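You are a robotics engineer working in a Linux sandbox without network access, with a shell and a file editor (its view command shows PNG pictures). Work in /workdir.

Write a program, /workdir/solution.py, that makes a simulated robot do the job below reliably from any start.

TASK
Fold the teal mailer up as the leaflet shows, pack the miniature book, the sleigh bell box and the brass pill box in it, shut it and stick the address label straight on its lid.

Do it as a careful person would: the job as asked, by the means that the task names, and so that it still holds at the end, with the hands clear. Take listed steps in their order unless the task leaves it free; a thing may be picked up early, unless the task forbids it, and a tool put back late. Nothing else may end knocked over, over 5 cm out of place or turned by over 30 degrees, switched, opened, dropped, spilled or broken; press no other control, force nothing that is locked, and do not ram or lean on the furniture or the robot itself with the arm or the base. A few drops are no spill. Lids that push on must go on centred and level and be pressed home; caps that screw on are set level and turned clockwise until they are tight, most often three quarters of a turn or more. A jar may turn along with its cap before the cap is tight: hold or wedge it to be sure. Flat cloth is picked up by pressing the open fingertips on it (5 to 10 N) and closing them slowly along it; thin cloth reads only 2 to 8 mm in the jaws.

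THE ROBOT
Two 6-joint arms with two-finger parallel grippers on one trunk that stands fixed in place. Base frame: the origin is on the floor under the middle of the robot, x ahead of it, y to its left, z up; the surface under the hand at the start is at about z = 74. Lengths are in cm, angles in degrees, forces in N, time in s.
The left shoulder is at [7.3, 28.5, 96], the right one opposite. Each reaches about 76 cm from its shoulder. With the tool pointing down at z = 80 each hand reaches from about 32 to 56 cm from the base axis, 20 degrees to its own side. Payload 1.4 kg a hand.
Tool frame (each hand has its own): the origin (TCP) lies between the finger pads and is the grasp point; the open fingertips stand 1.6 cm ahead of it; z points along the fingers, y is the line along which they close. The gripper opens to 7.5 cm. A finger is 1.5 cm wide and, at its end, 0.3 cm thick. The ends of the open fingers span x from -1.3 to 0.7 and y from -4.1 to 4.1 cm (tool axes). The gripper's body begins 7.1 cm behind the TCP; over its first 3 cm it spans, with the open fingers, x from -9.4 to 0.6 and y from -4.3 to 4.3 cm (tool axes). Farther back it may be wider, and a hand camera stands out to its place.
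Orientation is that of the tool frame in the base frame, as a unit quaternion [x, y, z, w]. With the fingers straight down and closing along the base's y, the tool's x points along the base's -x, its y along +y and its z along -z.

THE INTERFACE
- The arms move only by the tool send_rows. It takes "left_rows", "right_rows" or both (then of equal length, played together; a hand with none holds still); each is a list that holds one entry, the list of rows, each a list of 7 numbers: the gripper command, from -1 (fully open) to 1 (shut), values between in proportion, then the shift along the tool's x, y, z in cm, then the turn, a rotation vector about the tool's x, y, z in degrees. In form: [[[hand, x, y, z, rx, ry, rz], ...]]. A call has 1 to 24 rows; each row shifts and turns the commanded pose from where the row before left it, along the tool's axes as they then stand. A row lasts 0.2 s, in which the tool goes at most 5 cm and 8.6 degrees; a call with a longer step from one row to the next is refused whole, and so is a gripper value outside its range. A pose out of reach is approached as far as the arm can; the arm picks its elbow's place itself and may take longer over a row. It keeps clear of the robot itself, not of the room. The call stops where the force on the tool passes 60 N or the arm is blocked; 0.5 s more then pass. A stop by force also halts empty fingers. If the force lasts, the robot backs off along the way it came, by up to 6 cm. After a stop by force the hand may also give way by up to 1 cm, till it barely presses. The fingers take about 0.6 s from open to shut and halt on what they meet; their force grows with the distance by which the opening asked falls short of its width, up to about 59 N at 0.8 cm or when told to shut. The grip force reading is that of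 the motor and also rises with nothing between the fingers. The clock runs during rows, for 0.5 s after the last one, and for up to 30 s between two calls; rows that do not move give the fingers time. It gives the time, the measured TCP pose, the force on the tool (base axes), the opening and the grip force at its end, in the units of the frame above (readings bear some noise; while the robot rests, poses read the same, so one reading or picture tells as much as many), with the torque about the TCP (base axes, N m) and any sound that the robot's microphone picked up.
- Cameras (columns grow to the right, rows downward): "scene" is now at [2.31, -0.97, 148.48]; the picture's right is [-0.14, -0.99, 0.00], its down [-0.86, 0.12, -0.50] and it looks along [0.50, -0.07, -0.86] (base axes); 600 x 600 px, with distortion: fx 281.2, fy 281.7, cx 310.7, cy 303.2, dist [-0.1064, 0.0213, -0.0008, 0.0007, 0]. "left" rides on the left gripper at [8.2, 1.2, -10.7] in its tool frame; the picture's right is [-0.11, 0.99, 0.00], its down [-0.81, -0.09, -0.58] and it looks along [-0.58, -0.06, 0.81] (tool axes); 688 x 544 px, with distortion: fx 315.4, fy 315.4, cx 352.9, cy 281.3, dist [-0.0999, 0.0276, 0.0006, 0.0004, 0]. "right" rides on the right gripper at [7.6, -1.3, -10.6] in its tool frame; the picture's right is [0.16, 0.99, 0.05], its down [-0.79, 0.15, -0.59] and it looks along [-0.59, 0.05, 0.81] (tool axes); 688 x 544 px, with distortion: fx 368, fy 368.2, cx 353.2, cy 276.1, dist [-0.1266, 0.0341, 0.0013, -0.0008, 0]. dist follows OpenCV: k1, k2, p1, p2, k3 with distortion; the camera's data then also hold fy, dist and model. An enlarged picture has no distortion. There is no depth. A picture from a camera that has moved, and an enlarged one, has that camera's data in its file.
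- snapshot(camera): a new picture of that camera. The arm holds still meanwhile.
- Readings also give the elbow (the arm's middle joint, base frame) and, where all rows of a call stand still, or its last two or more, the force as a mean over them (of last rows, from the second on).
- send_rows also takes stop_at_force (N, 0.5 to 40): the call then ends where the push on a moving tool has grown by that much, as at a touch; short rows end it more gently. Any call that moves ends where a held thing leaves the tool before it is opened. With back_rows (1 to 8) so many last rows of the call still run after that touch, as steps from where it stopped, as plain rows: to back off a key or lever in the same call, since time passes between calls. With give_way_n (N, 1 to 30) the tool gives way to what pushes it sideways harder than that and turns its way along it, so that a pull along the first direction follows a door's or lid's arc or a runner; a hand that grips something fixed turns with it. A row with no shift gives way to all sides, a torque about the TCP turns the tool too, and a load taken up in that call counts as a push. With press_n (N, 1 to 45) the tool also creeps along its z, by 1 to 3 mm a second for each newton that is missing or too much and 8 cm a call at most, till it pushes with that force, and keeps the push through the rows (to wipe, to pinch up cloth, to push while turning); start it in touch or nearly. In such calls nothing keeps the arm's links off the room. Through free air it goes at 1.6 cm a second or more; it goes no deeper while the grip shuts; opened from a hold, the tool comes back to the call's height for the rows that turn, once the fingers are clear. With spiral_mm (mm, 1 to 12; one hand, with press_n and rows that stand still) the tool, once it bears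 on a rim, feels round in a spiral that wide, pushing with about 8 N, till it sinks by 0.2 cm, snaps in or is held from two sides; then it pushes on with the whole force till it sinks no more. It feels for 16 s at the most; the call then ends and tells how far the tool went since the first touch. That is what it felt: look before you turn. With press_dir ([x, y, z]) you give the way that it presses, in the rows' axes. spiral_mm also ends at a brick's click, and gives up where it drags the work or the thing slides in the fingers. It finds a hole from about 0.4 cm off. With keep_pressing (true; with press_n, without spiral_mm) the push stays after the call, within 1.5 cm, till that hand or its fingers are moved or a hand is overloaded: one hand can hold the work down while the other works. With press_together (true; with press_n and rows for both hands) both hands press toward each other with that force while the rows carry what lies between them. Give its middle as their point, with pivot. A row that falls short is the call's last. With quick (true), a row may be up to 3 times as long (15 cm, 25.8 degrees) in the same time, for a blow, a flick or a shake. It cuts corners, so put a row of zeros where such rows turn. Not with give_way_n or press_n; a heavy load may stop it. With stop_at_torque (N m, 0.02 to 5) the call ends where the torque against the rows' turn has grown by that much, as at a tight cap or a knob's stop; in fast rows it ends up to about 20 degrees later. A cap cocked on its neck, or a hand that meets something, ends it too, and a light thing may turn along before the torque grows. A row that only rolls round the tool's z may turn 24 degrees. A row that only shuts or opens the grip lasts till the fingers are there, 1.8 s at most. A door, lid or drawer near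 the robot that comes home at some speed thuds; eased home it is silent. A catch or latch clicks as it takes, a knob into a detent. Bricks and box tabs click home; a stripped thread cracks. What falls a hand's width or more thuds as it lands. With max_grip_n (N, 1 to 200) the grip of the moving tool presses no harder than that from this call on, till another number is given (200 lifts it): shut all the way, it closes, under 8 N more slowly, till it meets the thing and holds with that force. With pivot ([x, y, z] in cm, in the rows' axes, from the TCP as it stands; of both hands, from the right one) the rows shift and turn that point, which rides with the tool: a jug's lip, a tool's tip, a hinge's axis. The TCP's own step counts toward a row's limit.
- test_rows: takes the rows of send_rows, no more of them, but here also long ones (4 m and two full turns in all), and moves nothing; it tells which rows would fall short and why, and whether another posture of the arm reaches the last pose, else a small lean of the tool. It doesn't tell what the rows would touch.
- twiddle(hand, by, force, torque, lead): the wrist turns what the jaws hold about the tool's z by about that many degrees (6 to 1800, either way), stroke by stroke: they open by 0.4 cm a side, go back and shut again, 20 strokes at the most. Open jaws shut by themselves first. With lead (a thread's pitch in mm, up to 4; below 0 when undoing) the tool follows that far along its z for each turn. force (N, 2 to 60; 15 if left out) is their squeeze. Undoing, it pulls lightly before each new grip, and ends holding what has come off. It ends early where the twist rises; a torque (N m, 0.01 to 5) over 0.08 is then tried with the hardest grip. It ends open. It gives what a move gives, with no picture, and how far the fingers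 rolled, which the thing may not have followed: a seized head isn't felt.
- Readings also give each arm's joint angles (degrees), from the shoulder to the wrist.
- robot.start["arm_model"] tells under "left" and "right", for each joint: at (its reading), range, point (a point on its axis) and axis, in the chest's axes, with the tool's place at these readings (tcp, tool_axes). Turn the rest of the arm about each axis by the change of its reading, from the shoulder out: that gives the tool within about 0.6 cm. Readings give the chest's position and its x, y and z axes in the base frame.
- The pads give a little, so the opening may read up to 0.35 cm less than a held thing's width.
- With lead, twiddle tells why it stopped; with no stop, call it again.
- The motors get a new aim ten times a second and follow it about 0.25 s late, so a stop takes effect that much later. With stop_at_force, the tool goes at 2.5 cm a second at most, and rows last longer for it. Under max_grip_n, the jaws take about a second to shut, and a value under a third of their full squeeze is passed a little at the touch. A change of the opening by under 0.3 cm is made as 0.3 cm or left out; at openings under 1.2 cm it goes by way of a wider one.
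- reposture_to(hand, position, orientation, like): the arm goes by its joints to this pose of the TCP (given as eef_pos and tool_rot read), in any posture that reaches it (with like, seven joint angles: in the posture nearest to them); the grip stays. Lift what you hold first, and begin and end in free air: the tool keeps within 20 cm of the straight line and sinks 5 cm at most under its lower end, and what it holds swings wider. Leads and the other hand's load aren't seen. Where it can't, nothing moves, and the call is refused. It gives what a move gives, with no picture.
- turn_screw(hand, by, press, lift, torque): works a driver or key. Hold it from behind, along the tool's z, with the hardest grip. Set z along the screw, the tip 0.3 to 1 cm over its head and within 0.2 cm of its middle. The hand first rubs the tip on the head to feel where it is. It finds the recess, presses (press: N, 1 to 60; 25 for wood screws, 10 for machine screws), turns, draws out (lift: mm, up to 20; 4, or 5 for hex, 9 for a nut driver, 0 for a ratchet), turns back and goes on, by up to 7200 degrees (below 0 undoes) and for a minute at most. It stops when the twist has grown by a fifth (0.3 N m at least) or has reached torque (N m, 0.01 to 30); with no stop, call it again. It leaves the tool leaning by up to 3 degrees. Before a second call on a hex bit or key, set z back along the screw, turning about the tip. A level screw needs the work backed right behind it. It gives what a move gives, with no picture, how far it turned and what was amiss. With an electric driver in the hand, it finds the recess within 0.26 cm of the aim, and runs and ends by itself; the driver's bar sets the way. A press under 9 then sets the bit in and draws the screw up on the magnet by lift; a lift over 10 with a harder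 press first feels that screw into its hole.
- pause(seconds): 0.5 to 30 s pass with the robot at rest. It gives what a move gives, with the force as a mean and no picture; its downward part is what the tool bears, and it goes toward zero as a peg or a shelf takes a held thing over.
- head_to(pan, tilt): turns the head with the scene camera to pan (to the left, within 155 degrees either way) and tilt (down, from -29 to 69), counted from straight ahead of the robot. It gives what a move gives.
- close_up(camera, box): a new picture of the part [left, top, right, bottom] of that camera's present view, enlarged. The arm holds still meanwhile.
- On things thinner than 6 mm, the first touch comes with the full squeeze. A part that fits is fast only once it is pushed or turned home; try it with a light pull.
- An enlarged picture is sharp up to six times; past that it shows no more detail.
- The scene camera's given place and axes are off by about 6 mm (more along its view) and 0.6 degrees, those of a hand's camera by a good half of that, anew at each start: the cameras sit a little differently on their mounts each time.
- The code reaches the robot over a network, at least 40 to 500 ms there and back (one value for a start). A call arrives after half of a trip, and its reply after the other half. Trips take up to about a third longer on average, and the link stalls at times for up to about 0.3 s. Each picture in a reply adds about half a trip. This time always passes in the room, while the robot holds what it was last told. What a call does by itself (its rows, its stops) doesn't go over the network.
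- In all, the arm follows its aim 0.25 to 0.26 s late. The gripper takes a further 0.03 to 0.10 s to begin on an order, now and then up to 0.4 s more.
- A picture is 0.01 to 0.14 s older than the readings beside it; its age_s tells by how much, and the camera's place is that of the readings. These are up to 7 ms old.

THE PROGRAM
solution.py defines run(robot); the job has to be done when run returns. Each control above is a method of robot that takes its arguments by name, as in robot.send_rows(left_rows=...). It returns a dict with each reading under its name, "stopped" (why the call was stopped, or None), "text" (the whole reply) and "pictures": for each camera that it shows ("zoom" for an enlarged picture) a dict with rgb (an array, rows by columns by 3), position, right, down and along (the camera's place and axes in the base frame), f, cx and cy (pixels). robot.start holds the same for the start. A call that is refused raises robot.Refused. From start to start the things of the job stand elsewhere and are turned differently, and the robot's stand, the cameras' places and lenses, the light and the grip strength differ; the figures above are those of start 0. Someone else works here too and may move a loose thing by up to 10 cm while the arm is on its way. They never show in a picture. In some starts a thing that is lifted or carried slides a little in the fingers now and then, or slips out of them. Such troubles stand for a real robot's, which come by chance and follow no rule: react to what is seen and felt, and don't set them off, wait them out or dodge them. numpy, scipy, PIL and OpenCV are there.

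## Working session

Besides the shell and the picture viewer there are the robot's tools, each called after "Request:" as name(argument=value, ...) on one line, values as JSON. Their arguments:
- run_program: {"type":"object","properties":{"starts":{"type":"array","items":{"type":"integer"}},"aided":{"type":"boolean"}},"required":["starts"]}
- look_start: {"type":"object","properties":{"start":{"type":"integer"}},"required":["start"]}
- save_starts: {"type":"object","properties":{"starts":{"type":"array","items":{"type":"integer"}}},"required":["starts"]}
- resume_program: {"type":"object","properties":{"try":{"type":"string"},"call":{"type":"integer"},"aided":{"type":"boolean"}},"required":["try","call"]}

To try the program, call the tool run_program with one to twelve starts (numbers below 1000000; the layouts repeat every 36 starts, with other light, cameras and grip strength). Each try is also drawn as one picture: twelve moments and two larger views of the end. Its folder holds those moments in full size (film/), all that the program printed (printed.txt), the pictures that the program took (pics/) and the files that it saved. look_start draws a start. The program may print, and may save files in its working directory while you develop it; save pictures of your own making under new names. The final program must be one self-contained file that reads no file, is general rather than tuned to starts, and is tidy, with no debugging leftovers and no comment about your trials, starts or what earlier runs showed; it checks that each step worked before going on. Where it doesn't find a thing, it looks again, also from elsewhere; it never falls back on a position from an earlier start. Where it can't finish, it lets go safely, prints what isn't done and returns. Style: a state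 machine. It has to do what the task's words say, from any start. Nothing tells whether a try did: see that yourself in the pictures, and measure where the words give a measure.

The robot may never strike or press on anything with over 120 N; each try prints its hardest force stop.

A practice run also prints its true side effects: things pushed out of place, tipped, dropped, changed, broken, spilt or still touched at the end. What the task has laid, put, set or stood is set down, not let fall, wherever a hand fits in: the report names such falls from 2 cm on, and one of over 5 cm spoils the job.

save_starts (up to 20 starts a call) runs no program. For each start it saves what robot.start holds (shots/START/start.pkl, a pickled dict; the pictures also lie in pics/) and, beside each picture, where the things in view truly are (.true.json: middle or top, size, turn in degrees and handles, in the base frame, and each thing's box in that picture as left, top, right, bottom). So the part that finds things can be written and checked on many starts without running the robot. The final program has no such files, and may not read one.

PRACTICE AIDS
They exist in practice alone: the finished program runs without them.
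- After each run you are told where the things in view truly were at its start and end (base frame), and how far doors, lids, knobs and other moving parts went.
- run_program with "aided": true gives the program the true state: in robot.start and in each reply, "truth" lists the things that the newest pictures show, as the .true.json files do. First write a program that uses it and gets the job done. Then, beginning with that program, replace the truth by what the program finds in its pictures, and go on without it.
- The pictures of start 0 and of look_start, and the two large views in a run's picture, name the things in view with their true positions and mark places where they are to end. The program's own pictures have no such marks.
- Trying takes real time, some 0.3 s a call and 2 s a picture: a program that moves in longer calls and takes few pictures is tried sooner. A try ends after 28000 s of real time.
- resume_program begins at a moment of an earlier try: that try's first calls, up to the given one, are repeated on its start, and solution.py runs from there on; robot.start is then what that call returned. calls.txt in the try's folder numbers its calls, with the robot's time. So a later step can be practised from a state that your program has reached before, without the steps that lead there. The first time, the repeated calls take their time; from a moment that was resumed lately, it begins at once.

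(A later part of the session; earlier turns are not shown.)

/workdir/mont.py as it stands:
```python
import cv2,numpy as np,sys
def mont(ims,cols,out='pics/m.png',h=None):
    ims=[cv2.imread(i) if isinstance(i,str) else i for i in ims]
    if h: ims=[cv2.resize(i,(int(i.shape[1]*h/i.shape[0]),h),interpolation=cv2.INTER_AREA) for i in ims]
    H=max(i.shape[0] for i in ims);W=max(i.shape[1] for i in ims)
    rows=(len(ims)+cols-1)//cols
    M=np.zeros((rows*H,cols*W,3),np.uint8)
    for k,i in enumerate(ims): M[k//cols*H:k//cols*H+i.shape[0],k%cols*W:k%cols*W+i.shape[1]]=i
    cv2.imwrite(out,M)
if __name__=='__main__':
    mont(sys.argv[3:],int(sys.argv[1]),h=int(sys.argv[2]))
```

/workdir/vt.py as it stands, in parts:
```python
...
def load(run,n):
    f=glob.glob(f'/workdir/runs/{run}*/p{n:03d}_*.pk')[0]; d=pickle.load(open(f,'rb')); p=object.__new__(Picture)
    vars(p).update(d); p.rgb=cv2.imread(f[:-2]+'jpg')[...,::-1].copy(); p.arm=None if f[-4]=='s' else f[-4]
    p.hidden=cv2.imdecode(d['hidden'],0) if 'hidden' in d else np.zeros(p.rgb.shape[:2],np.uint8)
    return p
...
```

```bash
cd /workdir && wc -l src/*.py && cat src/j_label.py && cat src/y_try.py
```

```text
   45 src/a_base.py
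   50 src/b_arm.py
  112 src/c_model.py
  218 src/d_rig.py
  332 src/e_vision.py
  114 src/f_job.py
  377 src/g_fold.py
  113 src/i_lid.py
   42 src/j_label.py
   11 src/y_try.py
   72 src/z_dev.py
 1486 total


class Labelling(Closing):
    def find_label(self):
        picture = self.rig.picture()
        T, _ = match_label(picture, pose(p=(42, 28, self.mailer.T[2, 3] + FEEDER_HIGH)), 36, 0.4, range(-180, 1, 10))
        T, match = match_label(picture, T, 2, 0.2, [k + d for k in range(0, 360, 90) for d in range(-9, 10, 3)])
        log('label', T[:3, 3], rotvec(T)[2], match)
        return T

    def peel_label(self):
        arm = self.rig.left
        label = self.find_label()
        self.swing({arm: (label @ tip_at((-2, 1, 6), hand((-12, 0), 0)), OPEN)})
        self.rig.wait()
        picture = self.rig.picture(arm)
        label, _ = match_label(picture, label, 3, 0.2, range(-6, 7, 2))
        label, match = match_label(picture, label, 0.5, 0.07, np.arange(-1.5, 1.6, 0.5))
        log('label', label[:3, 3], rotvec(label)[2], match)
        self.label = label
        self.swing({self.rig.right: (pose(hand((-10, -55), 0), label[:3, 3] + [2, -19, 4]), OPEN)})
        return "peel2"

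    def peel2(self):
        arm, label, right = self.rig.left, self.label, self.rig.right

        def at(x, y, z, bend, opening, push=(0, 0, 0), skew=0):
            R = turn(X, -bend) @ pointing(turn(Z, skew) @ -Y, -X)
            return Station(label @ tip_at((x, y, z), R, fingertip(R, turn(X, -bend) @ -Z, opening)), opening, label[:3, :3] @ push)

        self.swing({right: (pose(hand((-5, -62), 0), label[:3, 3] + [1, -14, 1]), OPEN)})
        self.swing({arm: at(0.5, -6, 3, 50, 4.0)})
        self.rig.move({arm: [at(0.5, -5, -1.8, 50, 4.0), at(0.5, -3.2, -1.8, 45, 4.0), at(0.5, -2.4, 0.3, 45, 4.0)]}, 4)
        self.rig.move({arm: [at(0.5, -2.3, 0.7, 45, 0.0)] * 5}, 2, max_grip_n=200)
        self.peek('pinched', arm)
        p = apply(inv(label) @ arm.pose(), TIP)
        for k in np.arange(0, 8, 1.2):
            self.rig.move({arm: [at(*p + [0, -k, 0], 45 + 2 * k, 0.0, (0, -7, 6))] * 4}, 2)
            self.peek(k, arm)
            if np.linalg.norm(arm.pushing()) < 3: break
        self.peek('end', arm, right)
        return "next"


class Job(Labelling):
    def peek(self, tag, *arms):
        if not hasattr(self, 'label'): self.overview()
        for arm in arms: self.rig.picture(arm)
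        self.feel(f'{tag} {truth_text()}', *arms[:1])
        if hasattr(self, 'label'): log([(t['centre'], t['size'], t['yaw'], t['tilt']) for t in Spy.truth or [] if 'label' in t['name']][:2])

    def feel(self, tag, *arms):
        log(tag, *[x for a in arms for x in ('|', apply(inv(self.mailer.T) @ a.pose(), TIP).round(2), (self.mailer.T[:3, :3].T @ a.pushing()).round(1), a.opening, np.degrees((inv(self.mailer.T) @ a.pose())[:2, 2]).round(1))])
```

Request:
resume_program(try="046_start15", call=74, aided=true)

```text
start 15: the program ran to its end; ended at 146 s after 23 calls; force stops 0; side effects: order label is still touched; picture: runs/053_start15/film.png
truly, at the start (base frame, cm): teal mailer middle [42.3, 0.6, 74.4], turned -102.0 degrees; miniature book middle [30.2, -32.8, 75.7], turned 15.0 degrees; teal mailer inside top [42.7, 0.6, 74.5], turned -102.0 degrees; sleigh bell box middle [31.5, -45.4, 75.8], turned -6.0 degrees; brass pill box middle [34.5, -39.5, 75.7], turned -63.0 degrees; address label middle [44.6, 35.9, 81.7], turned -89.0 degrees; order tray middle [32.0, -39.6, 74.9], turned -169.0 degrees; teal mailer right inner wall middle [38.1, -18.8, 74.4], turned to 0.0 degrees (shut 90.0, open 0.0); label feeder middle [48.3, 35.9, 78.0], turned -89.0 degrees; teal mailer right wall top middle [38.8, -15.5, 74.4], turned to 0.0 degrees (shut 90.0, open 0.0); teal mailer right front ear middle [31.0, -9.3, 74.4], turned to -0.0 degrees (shut 90.0, open 0.0); teal mailer right outer wall middle [39.6, -12.1, 74.4], turned to -0.0 degrees (shut 90.0, open 0.0); teal mailer left inner wall middle [46.5, 20.1, 74.4], turned to 0.0 degrees (shut 90.0, open 0.0); teal mailer right back ear middle [48.5, -13.1, 74.4],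 turned to 0.0 degrees (shut 90.0, open 0.0); teal mailer left front ear middle [36.2, 14.4, 74.4], turned to -0.0 degrees (shut 90.0, open 0.0); mailing carton left flap middle [62.1, 33.3, 83.6], turned to 7.0 degrees (shut -90.0, open 60.0)
truly, at the end (base frame, cm): teal mailer middle [42.3, 0.6, 74.4], turned -102.0 degrees; miniature book middle [30.2, -32.8, 75.7], turned 15.0 degrees; teal mailer inside top [42.7, 0.6, 74.5], turned -102.0 degrees; sleigh bell box middle [31.5, -45.4, 75.8], turned -6.0 degrees; brass pill box middle [34.5, -39.5, 75.7], turned -63.0 degrees; address label middle [37.7, 35.7, 83.0], turned -88.0 degrees; teal mailer left inner wall middle [46.5, 20.1, 74.4], turned to 0.0 degrees (shut 90.0, open 0.0); teal mailer left wall top middle [45.8, 16.8, 74.4], turned to 0.0 degrees (shut 90.0, open 0.0); label feeder middle [41.4, 35.8, 78.0], turned -88.0 degrees; teal mailer left outer wall middle [45.1, 13.4, 74.4], turned to -0.0 degrees (shut 90.0, open 0.0); teal mailer left front ear middle [36.2, 14.4, 74.4], turned to -0.0 degrees (shut 90.0, open 0.0); teal mailer left back ear middle [53.6, 10.6, 74.4], turned to 0.0 degrees (shut 90.0, open 0.0); mailing carton front flap middle [62.3, 22.5, 84.0], turned to 6.0 degrees (shut -90.0, open 60.0); mailing carton left flap middle [62.1, 33.3, 83.6], turned to 7.0 degrees (shut -90.0, open 60.0); teal mailer left lid wing middle [62.3, 7.6, 74.4], turned to 0.0 degrees (shut 90.0, open 0.0); teal mailer front wall middle [33.5, 2.6, 74.4], turned to 0.0 degrees (shut 90.0, open 0.0)
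truly, parts that move: teal mailer right inner wall turns from 90 (shut) to 0 (open) degrees: 0 at the start, 0 to 0 on the way, 0 at the end; teal mailer right wall top turns from 90 (shut) to 0 (open) degrees: 0 at the start, 0 to 0 on the way, 0 at the end; teal mailer right front ear turns from 90 (shut) to 0 (open) degrees: -0 at the start, -0 to -0 on the way, -0 at the end; teal mailer right outer wall turns from 90 (shut) to 0 (open) degrees: -0 at the start, -0 to -0 on the way, -0 at the end; teal mailer left inner wall turns from 90 (shut) to 0 (open) degrees: 0 at the start, 0 to 0 on the way, 0 at the end; teal mailer right back ear turns from 90 (shut) to 0 (open) degrees: 0 at the start, 0 to 0 on the way, 0 at the end; teal mailer left front ear turns from 90 (shut) to 0 (open) degrees: -0 at the start, -0 to -0 on the way, -0 at the end; mailing carton left flap turns from -90 (shut) to 60 (open) degrees: 7 at the start, 7 to 7 on the way, 7 at the end
```

```bash
cd /workdir && ./lg 40 200 | sed 's/\[10.0, 9.2, 0.0\], //; s/\[12.0, 11.8, 7.5\], //; s/@42.3,0.6,-102//'
```

```text
11:29:25
runs/053_start15
[74] STATE peel2 cpu 0.39
[80] pinched   | [-33.66  -7.51   8.14] [-0.3  2.5 -1.9] 0.02 [-8.3 39.4]
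[80] [([44.6, 35.8, 82.8], -89.0, 0), ([48.3, 35.9, 78.0], -89.0, 0)]
[82] 0.0   | [-33.59  -7.6    8.18] [ 1.1 -5.6  4.5] 0.02 [-8.6 39.8]
[82] [([44.5, 35.8, 82.8], -89.0, 0), ([48.2, 35.9, 78.0], -89.0, 0)]
[84] 1.2   | [-33.35  -8.65   8.21] [ 1.8 -6.8  5.3] 0.02 [-8.7 38.1]
[84] [([43.5, 35.8, 82.9], -88.0, 0), ([47.2, 35.9, 78.0], -88.0, 0)]
[86] 2.4   | [-33.07  -9.81   8.25] [ 1.6 -6.5  5.4] 0.02 [-8.2 36.2]
[86] [([42.3, 35.7, 82.9], -88.0, 0), ([46.0, 35.8, 78.0], -88.0, 0)]
[88] 3.5999999999999996   | [-32.87 -10.88   8.3 ] [ 1.5 -7.6  5.5] 0.02 [-7.8 34.9]
[88] [([41.2, 35.7, 82.9], -89.0, 0), ([44.9, 35.8, 78.0], -89.0, 0)]
[90] 4.8   | [-32.64 -12.03   8.33] [ 1.4 -7.2  5.1] 0.02 [-7.3 33.1]
[90] [([40.0, 35.7, 83.0], -89.0, 0), ([43.7, 35.8, 78.0], -89.0, 0)]
[92] 6.0   | [-32.39 -13.16   8.37] [ 1.4 -7.   4.8] 0.02 [-6.9 31.2]
[92] [([38.8, 35.7, 83.0], -89.0, 0), ([42.5, 35.8, 78.0], -89.0, 0)]
[94] 7.199999999999999   | [-32.13 -14.25   8.41] [ 1.4 -7.2  5.2] 0.02 [-6.5 29.2]
[94] [([37.7, 35.7, 83.0], -88.0, 0), ([41.4, 35.8, 78.0], -88.0, 0)]
[96] end   | [-32.13 -14.25   8.41] [ 1.4 -7.2  5.2] 0.02 [-6.5 29.2]
[96] [([37.7, 35.7, 83.0], -88.0, 0), ([41.4, 35.8, 78.0], -88.0, 0)]
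[97] END next
```

```bash
cd /workdir && cat lg; for r in 045 046 047 048; do echo == $r; ls runs/${r}_start15 | tr '\n' ' ' | cut -c1-400; echo; cat runs/${r}_start15/log.txt | sed 's/\[10.0, 9.2, 0.0\], //; s/\[12.0, 11.8, 7.5\], //; s/@42.3,0.6,-102//' | cut -c1-170 | tail -28; done
```

```text
#!/bin/bash
cd /workdir; date +%T; n=$(ls runs | tail -1 | cut -c1-3); for d in runs/${n}_*; do echo $d; grep -v ' miss \[' $d/log.txt | tail -${1:-60} | cut -c1-${2:-230}; done
== 045
calls.txt ck490.pkl film film.png log.txt p472_l.jpg p472_l.pk p473_r.jpg p473_r.pk p474_r.jpg p474_r.pk p476_l.jpg p476_l.pk p477_r.jpg p477_r.pk p479_l.jpg p479_l.pk p480_r.jpg p480_r.pk p482_l.jpg p482_l.pk p483_r.jpg p483_r.pk p485_l.jpg p485_l.pk p486_r.jpg p486_r.pk p488_l.jpg p488_l.pk p489_r.jpg p489_r.pk pics printed.txt solution.py 

[468] STATE peel2 cpu 0.37
[473] before lid=91 tuck=88 | [-42.88   2.44   7.11] [ 1.3 -3.4  1.8] 2.99 [-0.4 47.1]
[473] [([44.6, 35.9, 81.9], -89.0, 0), ([48.3, 35.9, 78.0], -89.0, 0)]
[477] pinched lid=91 | [-42.8    1.66   7.56] [ 0.8 -1.   0.6] 0.03 [-0.4 47.3]
[477] [([44.6, 35.9, 82.6], -89.0, 0), ([48.3, 35.9, 78.0], -89.0, 0)]
[480] pulled lid=91 | [-42.92   1.2    7.55] [ 1.6 -7.   1.9] 0.03 [-0.5 47.4]
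[480] [([44.2, 35.9, 82.6], -89.0, 0), ([47.9, 35.9, 78.0], -89.0, 0)]
[483] pulled lid=91 | [-42.87   0.42   7.42] [ 1.5 -9.   2.2] 0.03 [-0.5 47. ]
[483] [([43.6, 35.8, 82.6], -90.0, 0), ([47.3, 35.8, 78.0], -90.0, 0)]
[486] pulled lid=91 | [-42.88  -0.68   7.27] [-0.2 -6.7 -1.5] 0.03 [-0.4 46.9]
[486] [([42.7, 35.8, 82.6], -90.0, 0), ([46.4, 35.8, 78.0], -90.0, 0)]
[489] free lid=91 | [-42.76  -0.68   7.91] [ 1.5 -3.9  6.5] 0.03 [ 0.1 43.2]
[489] [([42.2, 35.8, 82.8], -90.0, 0), ([45.9, 35.7, 78.0], -90.0, 0)]
[490] END next
== 046
calls.txt ck074.pkl ck116.pkl film film.png log.txt p069_s.jpg p069_s.pk p072_l.jpg p072_l.pk p079_l.jpg p079_l.pk p080_r.jpg p080_r.pk p082_l.jpg p082_l.pk p083_r.jpg p083_r.pk p085_l.jpg p085_l.pk p086_r.jpg p086_r.pk p088_l.jpg p088_l.pk p089_r.jpg p089_r.pk p091_l.jpg p091_l.pk p092_r.jpg p092_r.pk p094_l.jpg p094_l.pk p095_r.jpg p095_r.pk p099_l.jpg p099_l.pk p100_r.jpg p100_r.pk p102_l.jpg p

[69] label [43.8  35.8  82.15] -90.0 0.6
[72] label [43.79 36.07 82.15] -89.0 0.44
[74] STATE peel2 cpu 1.05
[80] pinched   | [-38.49  -8.16   7.85] [-2.2  4.3 -5.3] 0.02 [-8.9 36.7]
[80] [([44.9, 35.9, 82.9], -90.0, 0), ([48.3, 35.9, 78.0], -90.0, 0)]
[83] (0, 0, 4)   | [-38.55  -8.05   8.04] [0.1 0.7 2.8] 0.02 [-8.7 36.2]
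[83] [([44.9, 35.9, 82.9], -90.0, 0), ([48.3, 35.9, 78.0], -90.0, 0)]
[86] (0, 0, 9)   | [-38.58  -7.96   8.21] [-0.6  1.5  6.8] 0.02 [-8.6 36.4]
[86] [([44.9, 35.9, 82.9], -90.0, 0), ([48.3, 36.0, 78.0], -90.0, 0)]
[89] (0, 5, 3)   | [-38.41  -7.86   8.13] [-1.5  5.6  1.9] 0.02 [-8.2 36.3]
[89] [([44.9, 35.9, 82.9], -90.0, 0), ([48.3, 36.0, 78.0], -90.0, 0)]
[92] (4, 0, 4)   | [-38.23  -7.93   8.04] [2.6 2.7 2.1] 0.02 [-7.8 36.1]
[92] [([44.9, 35.9, 82.9], -90.0, 0), ([48.3, 36.0, 78.0], -90.0, 0)]
[95] let go   | [-38.   -10.46   8.45] [-0.9  1.7 -2.3] 4.0 [-7.5 32.1]
[95] [([44.6, 35.9, 81.7], -90.0, 0), ([48.3, 36.0, 78.0], -90.0, 0)]
[100] pinched   | [-34.48  -7.56   8.13] [ -6.5  12.9 -13.8] 0.03 [-9.2 36.5]
[100] [([44.6, 36.0, 82.9], -90.0, 0), ([48.3, 36.0, 78.0], -90.0, 0)]
[103] (0, 0, 4)   | [-34.48  -7.48   8.37] [-0.6  2.7  1.4] 0.03 [-8.8 35.9]
[103] [([44.6, 36.0, 82.9], -90.0, 0), ([48.3, 36.0, 78.0], -90.0, 0)]
[106] (0, 0, 9)   | [-34.56  -7.39   8.54] [-1.2  3.4  5.6] 0.03 [-8.7 36. ]
[106] [([44.6, 36.0, 82.9], -90.0, 0), ([48.3, 36.0, 78.0], -90.0, 0)]
[109] (0, 5, 3)   | [-34.43  -7.34   8.44] [-2.1  7.1  0.9] 0.03 [-8.3 36. ]
[109] [([44.6, 36.0, 82.9], -90.0, 0), ([48.3, 36.0, 78.0], -90.0, 0)]
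[112] (4, 0, 4)   | [-34.19  -7.36   8.34] [2.2 3.6 1.3] 0.03 [-7.8 35.9]
[112] [([44.6, 36.0, 82.9], -90.0, 0), ([48.3, 36.0, 78.0], -90.0, 0)]
[115] let go   | [-34.07  -9.39   8.64] [-1.6  2.8 -3.4] 3.96 [-7.4 32.2]
[115] [([44.6, 35.9, 81.7], -90.0, 0), ([48.3, 36.0, 78.0], -90.0, 0)]
[116] END next
== 047
calls.txt ck095.pkl film film.png log.txt p081_l.jpg p081_l.pk p083_l.jpg p083_l.pk p085_l.jpg p085_l.pk p087_l.jpg p087_l.pk p089_l.jpg p089_l.pk p091_l.jpg p091_l.pk p093_l.jpg p093_l.pk p094_r.jpg p094_r.pk pics printed.txt solution.py 

[74] STATE peel2 cpu 0.41
[81] pinched   | [-34.37  -7.55   8.09] [ 0.3  0.8 -0.1] 0.02 [ 0.8 40.9]
[81] [([45.1, 35.8, 82.8], -90.0, 0), ([48.3, 35.9, 78.0], -90.0, 0)]
[83] (0, -6, 0)   | [-34.37  -7.71   7.94] [ 1.7 -5.5  0. ] 0.02 [ 0.6 41. ]
[83] [([45.0, 35.8, 82.8], -90.0, 0), ([48.3, 35.9, 78.0], -90.0, 0)]
[83] [ 6.6  3.  -0.1] [-2.  -4.7 14.5]
[85] (0, -11, 0)   | [-34.33  -7.89   7.8 ] [ 2.9 -9.8 -0.2] 0.02 [ 0.7 40.8]
[85] [([45.0, 35.8, 82.8], -89.0, 0), ([48.3, 35.9, 78.0], -89.0, 0)]
[85] [10.   1.8  0.9] [-1.9 -3.  14.6]
[87] (0, -16, 0)   | [-34.2   -8.18   7.51] [  4.2 -14.5  -0. ] 0.02 [ 0.8 40.5]
[87] [([45.0, 35.8, 82.8], -89.0, 0), ([48.3, 35.9, 78.0], -89.0, 0)]
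[87] [11.5  1.6  2.2] [-2.3 -4.1 14. ]
[89] (0, -5, 14)   | [-34.31  -7.54   8.32] [ 1.2 -3.6 12.3] 0.02 [ 1.  41.6]
[89] [([45.0, 35.9, 82.8], -90.0, 0), ([48.3, 36.0, 78.0], -90.0, 0)]
[89] [ 2.9 -0.9 -4.5] [-3.2 -3.9 15.1]
[91] (0, -5, 20)   | [-34.27  -7.46   8.49] [ 1.2 -3.4 17.8] 0.02 [ 1.1 41.8]
[91] [([45.0, 35.9, 82.8], -90.0, 0), ([48.3, 36.0, 78.0], -90.0, 0)]
[91] [ 4.  -0.2 -9.5] [-2.4 -3.1 15.2]
[93] (0, -5, 27)   | [-34.35  -7.03   9.22] [ 1.3 -2.9 22.7] 0.02 [ 1.2 42.7]
[93] [([45.3, 35.9, 83.3], -90.0, 3), ([48.4, 36.0, 78.3], -90.0, 3)]
[93] [  3.   -0.5 -22.1] [ 0.8 -0.9 13.9]
[95] END next
== 048
calls.txt ck097.pkl film film.png log.txt p079_l.jpg p079_l.pk p080_r.jpg p080_r.pk p082_l.jpg p082_l.pk p083_r.jpg p083_r.pk p085_l.jpg p085_l.pk p087_l.jpg p087_l.pk p089_l.jpg p089_l.pk p091_l.jpg p091_l.pk p093_l.jpg p093_l.pk p095_l.jpg p095_l.pk p096_r.jpg p096_r.pk pics printed.txt solution.py 

[74] STATE peel2 cpu 0.39
[80] before   | [-33.72  -7.58   7.73] [ 0.6 -0.3 -0.7] 3.03 [25.  50.9]
[80] [([44.6, 35.9, 81.7], -89.0, 0), ([48.3, 35.9, 78.0], -89.0, 0)]
[83] pinched   | [-33.72  -7.71   7.13] [0.8 1.  1.8] 0.02 [24.7 51. ]
[83] [([44.6, 35.9, 82.0], -89.0, 0), ([48.3, 35.9, 78.0], -89.0, 0)]
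[85] (0, -4, 0)   | [-33.8   -7.5    7.08] [ 1.2 -7.4 -2. ] 0.02 [24.8 51. ]
[85] [([44.6, 35.9, 82.0], -89.0, 0), ([48.3, 35.9, 78.0], -89.0, 0)]
[87] (0, 0, 5)   | [-33.79  -7.54   7.18] [-0.  -1.6  5. ] 0.02 [25.  50.9]
[87] [([44.6, 35.9, 82.0], -90.0, 0), ([48.3, 35.9, 78.0], -90.0, 0)]
[89] (0, 0, 10)   | [-33.91  -7.37   7.28] [-0.8 -0.4 11.2] 0.02 [25.6 50.7]
[89] [([44.6, 36.0, 82.0], -90.0, 0), ([48.3, 36.0, 78.0], -90.0, 0)]
[91] (0, 0, 2)   | [-33.3   -7.8    7.22] [-1.3 -0.1  1.3] 0.02 [21.3 52.6]
[91] [([44.5, 35.5, 82.0], -86.0, 0), ([48.1, 35.8, 78.0], -86.0, 0)]
[93] (0, -10, 2)   | [-33.54  -7.72   7.16] [  2.2 -11.3   0.7] 0.02 [25.5 50.7]
[93] [([44.0, 35.7, 82.0], -90.0, 0), ([47.7, 35.8, 78.0], -90.0, 0)]
[96] jerk   | [-31.8   -9.64  10.78] [-3.6  4.2  5.3] 0.02 [30.1 48.6]
[96] [([41.3, 34.3, 84.4], -95.0, 23), ([43.0, 35.4, 78.0], -90.0, 0)]
[97] END next
```

```bash
cd /workdir && cat src/z_dev.py && cat build.sh && python3 - <<'E'
import json,glob
for f in sorted(glob.glob('shots/15/pics/*.true.json'))[:3]:
    d=json.load(open(f))
    for t in (d if isinstance(d,list) else d.get('things',d)):
        if 'label' in str(t.get('name')): print(f[-22:],t)
E
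```

```text
import pickle, traceback, time, glob
np.set_printoptions(precision=2, suppress=True, linewidth=220)
LOG = None
def log(*a):
    global LOG
    if LOG is None: LOG = open('log.txt', 'w')
    print(f'[{Spy.n}]', *[round(float(x), 2) if isinstance(x, (float, np.floating)) else x for x in a], file=LOG, flush=True)
SHORT = {'front wall': 'front', 'back wall': 'back', 'lid': 'lid', 'tuck flap': 'tuck'}
for _w, _s in (('left', -1), ('right', 1)):
    SHORT.update({f'{_w} outer wall': ('outer', _s), f'{_w} wall top': ('top', _s), f'{_w} inner wall': ('inner', _s), f'{_w} front ear': ('front ear', _s), f'{_w} back ear': ('back ear', _s), f'{_w} lid wing': ('wing', _s)})
def nm(n): return n if isinstance(n, str) else {'outer': 'O', 'top': 'T', 'inner': 'I', 'front ear': 'FE', 'back ear': 'BE', 'wing': 'W'}[n[0]] + 'l r'[n[1] + 1]
def fmt(a, least=.9): return ' '.join(f'{nm(n)}={a[n]:.0f}' for n in NAMES if n in a and abs(a[n]) > least)
def truth_text():
    a, m = parse(Spy.truth)
    return fmt({k: v for k, v in a.items() if abs(v - 90) > 6 or k in ('lid', 'tuck') or k[0] == 'wing'}, 2.5) + (f" @{m['centre'][0]},{m['centre'][1]},{m['yaw']:.0f}" + f" tilt{m['tilt']}" * (m['tilt'] > 0) if m else '')
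def parse(truth):
    a, m = {}, None
    for t in truth or []:
        if t['name'][12:] in SHORT and t['name'].startswith('teal'): a[SHORT[t['name'][12:]]] = t['now']
        if t['name'] == 'teal mailer': m = t
    return a, m
class Spy:
    n = 0; truth = None; still = False
    def __init__(s, robot): s.r = robot; s.start = robot.start; s.Refused = robot.Refused
    def __getattr__(s, name):
        def f(**k):
            r = getattr(s.r, name)(**k); Spy.n += 1
            if r['pictures']:
                Spy.truth = (Spy.truth if Spy.still else []) + (r.get('truth') or [])
            Spy.still = bool(r['pictures'])
            extra = [l for l in r['text'].splitlines() if not l.startswith(('left_', 'right_', 'clock', 'chest', 'head pan', 'left joints allow', 'right joints allow'))]
            if extra and not r['pictures']: log('TEXT', extra)
            return r
        return f
_pic = Rig.picture
def _picture(self, arm=None, box=None):
    p = _pic(self, arm, box); tag = f'p{Spy.n:03d}_{arm.name[0] if arm else "s"}'
    cv2.imwrite(tag + '.jpg', p.rgb[..., ::-1], [cv2.IMWRITE_JPEG_QUALITY, 97, cv2.IMWRITE_JPEG_SAMPLING_FACTOR, cv2.IMWRITE_JPEG_SAMPLING_FACTOR_444])
    m = JOB.mailer
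    pickle.dump(dict(T=p.T, focal=p.focal, centre=p.centre, dist=p.dist, hidden=cv2.imencode('.png', p.hidden)[1], truth=Spy.truth, M=m and (m.T, dict(m.angles)), hands={a.side: (a.pose(), a.opening) for a in self.arms.values()}), open(tag + '.pk', 'wb'))
    return p
Rig.picture = _picture
def plain(o):
    if type(o).__module__ == Arm.__module__ and not isinstance(o, type): return {'__c': type(o).__name__, **{k: plain(v) for k, v in vars(o).items() if k not in ('robot', 'teal', 'arm', 'arms')}}
    return o
def unplain(d):
    if isinstance(d, dict) and '__c' in d:
        o = object.__new__(globals()[d['__c']]); vars(o).update({k: unplain(v) for k, v in d.items() if k != '__c'}); return o
    return d
def restore(path, robot):
    state, d = pickle.load(open(path, 'rb')); job = unplain(d)
    job.arms = job.rig.arms = {-1: job.rig.left, 1: job.rig.right}; job.rig.robot = robot; vars(job.rig).setdefault('clicks', 0)
    return state, job
def run(robot):
    global JOB
    robot = Spy(robot)
    if robot.start.get('clock', 1) > 0:
        state, job = restore(f'/workdir/runs/{RESUME[0]}/ck{RESUME[1]:03d}.pkl', robot); Spy.n = RESUME[1]; state = RESUME[2] or state
    else:
        state, job = 'find_blank', Job(robot)
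    JOB = job
    try:
        while state and state != STOP:
            log('STATE', state, 'cpu', time.process_time())
            state = getattr(job, state)()
            job.rig.wait()
            pickle.dump((state, plain(job)), open(f'ck{Spy.n:03d}.pkl', 'wb'))
        log('END', state)
    except Exception:
        log('\n'.join(l for l in traceback.format_exc().splitlines() if l.strip(' ~^'))[-700:])
#!/bin/bash
# build.sh [try call [state [stop]]]
cd /workdir
{ cat src/*.py; echo "RESUME=('$1',${2:-0},'$3'); STOP='$4'"; } > solution.py
python3 -c "import runpy;runpy.run_path('solution.py')"
ics/000_left.true.json {'name': 'address label', 'centre': [44.6, 35.9, 81.7], 'size': [10.0, 9.2, 0.0], 'yaw': -89.0, 'tilt': 0, 'foot_top_z': [81.7, 81.8], 'box': [296, 264, 400, 340]}
ics/000_left.true.json {'name': 'label feeder', 'centre': [48.3, 35.9, 78.0], 'size': [12.0, 11.8, 7.5], 'yaw': -89.0, 'tilt': 0, 'foot_top_z': [74.2, 81.7], 'box': [296, 253, 411, 364]}
cs/000_right.true.json {'name': 'address label', 'centre': [44.6, 35.9, 81.7], 'size': [10.0, 9.2, 0.0], 'yaw': -89.0, 'tilt': 0, 'foot_top_z': [81.7, 81.8]}
cs/000_right.true.json {'name': 'label feeder', 'centre': [48.3, 35.9, 78.0], 'size': [12.0, 11.8, 7.5], 'yaw': -89.0, 'tilt': 0, 'foot_top_z': [74.2, 81.7], 'box': [674, 307, 712, 371]}
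cs/000_scene.true.json {'name': 'address label', 'centre': [44.6, 35.9, 81.7], 'size': [10.0, 9.2, 0.0], 'yaw': -89.0, 'tilt': 0, 'foot_top_z': [81.7, 81.8], 'box': [117, 211, 161, 244]}
cs/000_scene.true.json {'name': 'label feeder', 'centre': [48.3, 35.9, 78.0], 'size': [12.0, 11.8, 7.5], 'yaw': -89.0, 'tilt': 0, 'foot_top_z': [74.2, 81.7], 'box': [116, 195, 175, 247]}
```

```bash
cd /workdir && awk '/def peel2/,/^class Job/' runs/048_start15/solution.py; tail -22 runs/048_start15/calls.txt | cut -c1-200; cd runs/048_start15 && python3 ../../mont.py 3 420 p079_l.jpg p080_r.jpg p083_r.jpg p093_l.jpg p095_l.jpg p096_r.jpg; ls /workdir/pics | head
```

```text
    def peel2(self):
        arm, label, right = self.rig.left, self.label, self.rig.right

        def at(x, y, z, bend, opening, push=(0, 0, 0), skew=-39):
            R = turn(X, -bend) @ pointing(turn(Z, skew) @ -Y, -X)
            return Station(label @ tip_at((x, y, z), R, fingertip(R, turn(X, -bend) @ -Z, opening)), opening, label[:3, :3] @ push)

        self.swing({right: (pose(hand((-5, -62), 0), label[:3, 3] + [1, -14, 1]), OPEN)})
        b = 10
        self.swing({arm: at(-3, -5, 6, 45, 3.0)})
        self.swing({arm: at(-5, -6.5, 1, 15, 3.0)})
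        self.rig.move({arm: [at(-5, -6.5, -1.2, b, 3.0), at(0.8, -2.8, -1.2, b, 3.0)]}, 4)
        self.peek('before', arm, right)
        self.rig.move({arm: [at(0.8, -2.8, 0.1, b, 0.0)] * 5}, 2, max_grip_n=200)
        self.peek('pinched', arm, right)
        p = apply(inv(label) @ arm.pose(), TIP)
        for bend, push, skew in ((b, (0, -4, 0), -39), (b, (0, 0, 5), -39), (b, (0, 0, 10), -39), (b, (0, 0, 2), -33), (b, (0, -10, 2), -39)):
            self.rig.move({arm: [at(*p, bend, 0.0, push, skew)] * 8}, 2)
            self.peek(push, arm)
            if np.linalg.norm(apply(inv(label) @ arm.pose(), TIP) - p) > 1.5 and np.linalg.norm(arm.pushing()) < 2.5:
                break
        up = arm.command[:3, :3].T @ Z * 8
        self.rig.take(self.rig.robot.send_rows(left_rows=[[[1, *up, 0, 0, 0], [1, 0, 0, 0, 0, 0, 0], [1, *-0.7 * up, 0, 0, 0]]], quick=True))
        self.peek('jerk', arm, right)
        return "next"


class Job(Labelling):
76 117.4 s send_rows
77 119.3 s send_rows
78 122.5 s send_rows
79 122.8 s snapshot
80 123.3 s snapshot
81 125.3 s send_rows
82 125.7 s snapshot
83 126.2 s snapshot
84 129.1 s send_rows
85 129.4 s snapshot
86 132.6 s send_rows
87 132.9 s snapshot
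88 135.7 s send_rows
89 136.1 s snapshot
90 139.3 s send_rows
91 139.6 s snapshot
92 142.8 s send_rows
93 143.1 s snapshot
94 144.8 s send_rows
95 145.1 s snapshot
96 145.6 s snapshot
97 147.1 s pause
m.png
m2.png
```

```bash
cd /workdir && cat mont.py; for r in 049 050 051 052; do echo == $r; cat runs/${r}_start15/log.txt | sed 's/\[10.0, 9.2, 0.0\], //; s/\[12.0, 11.8, 7.5\], //; s/@42.3,0.6,-102//' | cut -c1-150 | paste - - | tail -14; done
```

```text
import cv2,numpy as np,sys
def mont(ims,cols,out='pics/m.png',h=None):
    ims=[cv2.imread(i) if isinstance(i,str) else i for i in ims]
    if h: ims=[cv2.resize(i,(int(i.shape[1]*h/i.shape[0]),h),interpolation=cv2.INTER_AREA) for i in ims]
    H=max(i.shape[0] for i in ims);W=max(i.shape[1] for i in ims)
    rows=(len(ims)+cols-1)//cols
    M=np.zeros((rows*H,cols*W,3),np.uint8)
    for k,i in enumerate(ims): M[k//cols*H:k//cols*H+i.shape[0],k%cols*W:k%cols*W+i.shape[1]]=i
    cv2.imwrite(out,M)
if __name__=='__main__':
    mont(sys.argv[3:],int(sys.argv[1]),h=int(sys.argv[2]))
== 049
[74] STATE peel2 cpu 0.43	[80] before   | [-33.78  -7.56   7.72] [ 0.4  0.5 -0. ] 3.03 [25.2 50.9]
[80] [([44.6, 35.9, 81.7], -89.0, 0), ([48.3, 35.9, 78.0], -89.0, 0)]	[83] pinched   | [-33.69  -7.77   7.14] [0.8 1.2 2.2] 0.02 [24.5 51.1]
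[83] [([44.6, 35.9, 82.0], -89.0, 0), ([48.3, 35.9, 78.0], -89.0, 0)]	[85] 1.5   | [-32.98  -7.61   7.  ] [10.1  8.6  3.7] 0.02 [23.9 51.4]
[85] [([44.7, 35.6, 82.0], -88.0, 0), ([48.3, 35.7, 78.0], -88.0, 0)]	[87] 3   | [-32.67  -7.29   7.19] [10.5 14.   0.3] 0.02 [22.5 52.2]
[87] [([44.8, 35.3, 82.0], -87.0, 0), ([48.5, 35.5, 78.0], -87.0, 0)]	[89] 4.5   | [-30.63  -5.63   7.06] [10.7  5.8  1. ] 0.02 [23.2 51.8]
[89] [([46.1, 32.9, 82.0], -87.0, 0), ([49.8, 33.1, 78.0], -87.0, 0)]	[89] Traceback (most recent call last):
  File "solution.py", line 1491, in run	    state = getattr(job, state)()
  File "solution.py", line 1405, in peel2	    self.rig.move({arm: [at(*p + [k, 0.3 * k, 0], b, 0.0, (6 if k > 3.1 or k == 1.5 else 0, 0, 2))] * 4}, 2)
  File "solution.py", line 372, in move	    return self.follow({arm: track[1:] for arm, track in tracks.items()}, options)
  File "solution.py", line 379, in follow	    raise Trouble(f"the {arm.name} hand cannot reach along its path (joints {worst[0].round()})")
<run_path>.Trouble: the left hand cannot reach along its path (joints [ 30.  54. 143. -88.  69. -77.])	
== 050
[74] STATE peel2 cpu 0.3	[80] pinched   | [-33.72  -7.52   8.1 ] [-0.2  2.2 -1.6] 0.02 [-8.5 39.4]
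[80] [([44.6, 35.8, 82.8], -89.0, 0), ([48.3, 35.9, 78.0], -89.0, 0)]	[82] 0   | [-33.71  -7.39   8.43] [-0.7  2.4  8. ] 0.02 [-8.5 39.9]
[82] [([44.6, 35.8, 82.8], -89.0, 0), ([48.3, 35.9, 78.0], -89.0, 0)]	[84] 1   | [-33.62  -7.19   8.77] [-0.3 -0.4 11. ] 0.02 [-8.1 36.9]
[84] [([44.6, 35.8, 83.1], -89.0, 1), ([48.2, 35.8, 78.1], -89.0, 1)]	[86] 2   | [-33.85  -6.56   9.82] [-0.3 -0.3 10.7] 0.02 [-7.7 34.7]
[86] [([45.2, 35.8, 83.8], -89.0, 6), ([48.4, 35.9, 78.6], -89.0, 6)]	[88] 3   | [-33.99  -5.91  10.81] [-0.1 -1.1 11.4] 0.02 [-7.3 32.4]
[88] [([45.7, 35.8, 84.5], -89.0, 11), ([48.6, 35.8, 79.1], -89.0, 11)]	[90] 4   | [-34.07  -5.37  11.49] [ 0.1 -2.8 13.5] 0.02 [-6.9 29.8]
[90] [([46.2, 35.8, 84.9], -88.0, 15), ([48.8, 35.8, 79.4], -88.0, 15)]	[92] 5   | [-34.09  -5.33  12.27] [-0.1  0.3 12. ] 0.0 [-6.  26.1]
[92] [([46.2, 35.9, 85.3], -89.0, 18), ([48.6, 35.9, 79.6], -89.0, 18)]	[94] 6   | [-34.16  -4.74  13.42] [-0.1  0.5 11.4] 0.0 [-5.4 23.8]
[94] [([46.9, 35.9, 85.6], -89.0, 22), ([49.0, 35.9, 79.9], -89.0, 22)]	[95] TEXT ['stopped in row 7 (left hand): the held thing left the tool; the commanded pose is now the measured one']
[96] 7   | [-35.13  -0.78  18.5 ] [ 0.1 -0.5  0.8] 0.0 [-6.2 29.7]	[96] [([43.4, 35.9, 81.7], -90.0, 0), ([47.1, 35.9, 78.0], -90.0, 0)]
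[98] end   | [-35.13  -0.78  18.5 ] [ 0.1 -0.5  0.8] 0.0 [-6.2 29.7]	[98] [([43.4, 35.9, 81.7], -90.0, 0), ([47.1, 35.9, 78.0], -90.0, 0)]
[99] END next	
== 051
[74] STATE peel2 cpu 0.36	[78] pressed   | [-35.17  -4.95   7.38] [ 0.2  0.1 -3.8] 0.0 [-1.2  4.5]
[78] [([44.6, 35.9, 81.7], -89.0, 0), ([48.3, 35.9, 78.0], -89.0, 0)]	[80] slid   | [-35.17  -5.44   7.39] [ 0.7 -2.7 -3.1] 0.0 [-1.6  5.5]
[80] [([44.6, 35.9, 81.7], -89.0, 0), ([48.3, 35.9, 78.0], -89.0, 0)]	[84] 2   | [-34.17  -9.44   7.27] [ 0.1  0.1 -1.2] 0.0 [-1.1  4.4]
[84] [([44.6, 35.9, 81.7], -89.0, 0), ([48.3, 35.9, 78.0], -89.0, 0)]	[87] 5   | [-34.22  -9.49   7.19] [ 0.2 -0.  -3.8] 0.0 [-1.2  4.3]
[87] [([44.6, 35.9, 81.7], -89.0, 0), ([48.3, 35.9, 78.0], -89.0, 0)]	[90] 9   | [-34.23  -9.56   7.08] [ 0.2 -0.2 -7.3] 0.0 [-1.3  4.2]
[90] [([44.6, 35.9, 81.7], -89.0, 0), ([48.3, 35.9, 78.0], -89.0, 0)]	[93] 14   | [-34.2   -9.62   7.  ] [  0.2  -0.3 -12. ] 0.0 [-1.2  3.9]
[93] [([44.6, 35.9, 81.7], -89.0, 0), ([48.3, 35.9, 78.0], -89.0, 0)]	[96] end   | [-34.28  -9.33  10.53] [ 0.4  0.5 -0.6] 0.0 [-1.4  4.6]
[96] [([44.6, 35.9, 81.7], -89.0, 0), ([48.3, 35.9, 78.0], -89.0, 0)]	[97] END next
== 052
[87] [([44.6, 35.9, 81.7], -89.0, 0), ([48.3, 35.9, 78.0], -89.0, 0)]	[90] end   | [-34.13  -9.37  10.43] [0.6 0.3 0.2] 0.0 [-1.7  4.4]
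[90] [([44.6, 35.9, 81.7], -89.0, 0), ([48.3, 35.9, 78.0], -89.0, 0)]	[96] pinched   | [-33.67  -7.71   7.11] [0.6 1.  1.6] 0.02 [25.  50.9]
[96] [([44.6, 35.9, 82.0], -89.0, 0), ([48.3, 35.9, 78.0], -89.0, 0)]	[98] 0.0   | [-33.79  -7.35   7.26] [ 0.  -4.8  7. ] 0.02 [25.2 50.9]
[98] [([44.6, 35.9, 82.0], -90.0, 0), ([48.3, 35.9, 78.0], -90.0, 0)]	[100] 0.75   | [-33.76  -7.4    7.38] [-0.8  1.2 12.8] 0.02 [25.2 50.8]
[100] [([44.6, 35.9, 82.0], -89.0, 0), ([48.3, 35.9, 78.0], -89.0, 0)]	[102] 1.5   | [-33.77  -6.97   8.06] [-0.6 -1.5 11.3] 0.02 [25.  50.9]
[102] [([45.1, 35.8, 82.6], -89.0, 4), ([48.6, 35.9, 78.4], -89.0, 4)]	[104] 2.25   | [-33.86  -6.61   8.56] [-0.7 -2.1 11.8] 0.02 [24.7 51. ]
[104] [([45.6, 35.8, 82.9], -89.0, 6), ([48.8, 35.9, 78.6], -89.0, 6)]	[106] 3.0   | [-33.87  -6.29   8.98] [-1.6 -0.7 14.7] 0.02 [24.6 50.9]
[106] [([45.9, 35.8, 83.2], -89.0, 8), ([49.0, 35.9, 78.8], -89.0, 8)]	[108] 3.75   | [-33.95  -5.97   9.61] [-1.6 -1.4 14.7] 0.02 [24.3 50.9]
[108] [([46.3, 35.8, 83.7], -88.0, 12), ([49.1, 35.9, 79.2], -88.0, 12)]	[110] 4.5   | [-33.99  -5.68  10.05] [-1.2 -3.6 13.4] 0.02 [23.9 51.1]
[110] [([46.7, 35.8, 84.0], -87.0, 14), ([49.4, 35.9, 79.4], -87.0, 14)]	[112] 5.25   | [-34.08  -5.52  10.61] [-1.8  0.6 17.4] 0.02 [23.8 51. ]
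[112] [([46.9, 35.9, 84.4], -87.0, 18), ([49.3, 36.0, 79.7], -87.0, 18)]	[114] 6.0   | [-34.1   -5.25  10.92] [-1.9 -0.3 17.7] 0.02 [23.4 51. ]
[114] [([47.2, 35.9, 84.6], -86.0, 19), ([49.4, 36.0, 79.8], -86.0, 19)]	[116] 6.75   | [-34.2   -4.99  11.3 ] [-2.   0.3 18.8] 0.02 [23.1 51. ]
[116] [([47.4, 36.0, 84.8], -86.0, 21), ([49.6, 36.0, 80.0], -86.0, 21)]	[118] end   | [-34.2   -4.99  11.3 ] [-2.   0.3 18.8] 0.02 [23.1 51. ]
[118] [([47.4, 36.0, 84.8], -86.0, 21), ([49.6, 36.0, 80.0], -86.0, 21)]	[119] END next
```

```bash
cd /workdir && R=runs/048_start15; python3 mont.py 3 420 $R/p079_l.jpg $R/p080_r.jpg $R/p083_r.jpg $R/p093_l.jpg $R/p095_l.jpg $R/p096_r.jpg
```

```text
(no output)
```

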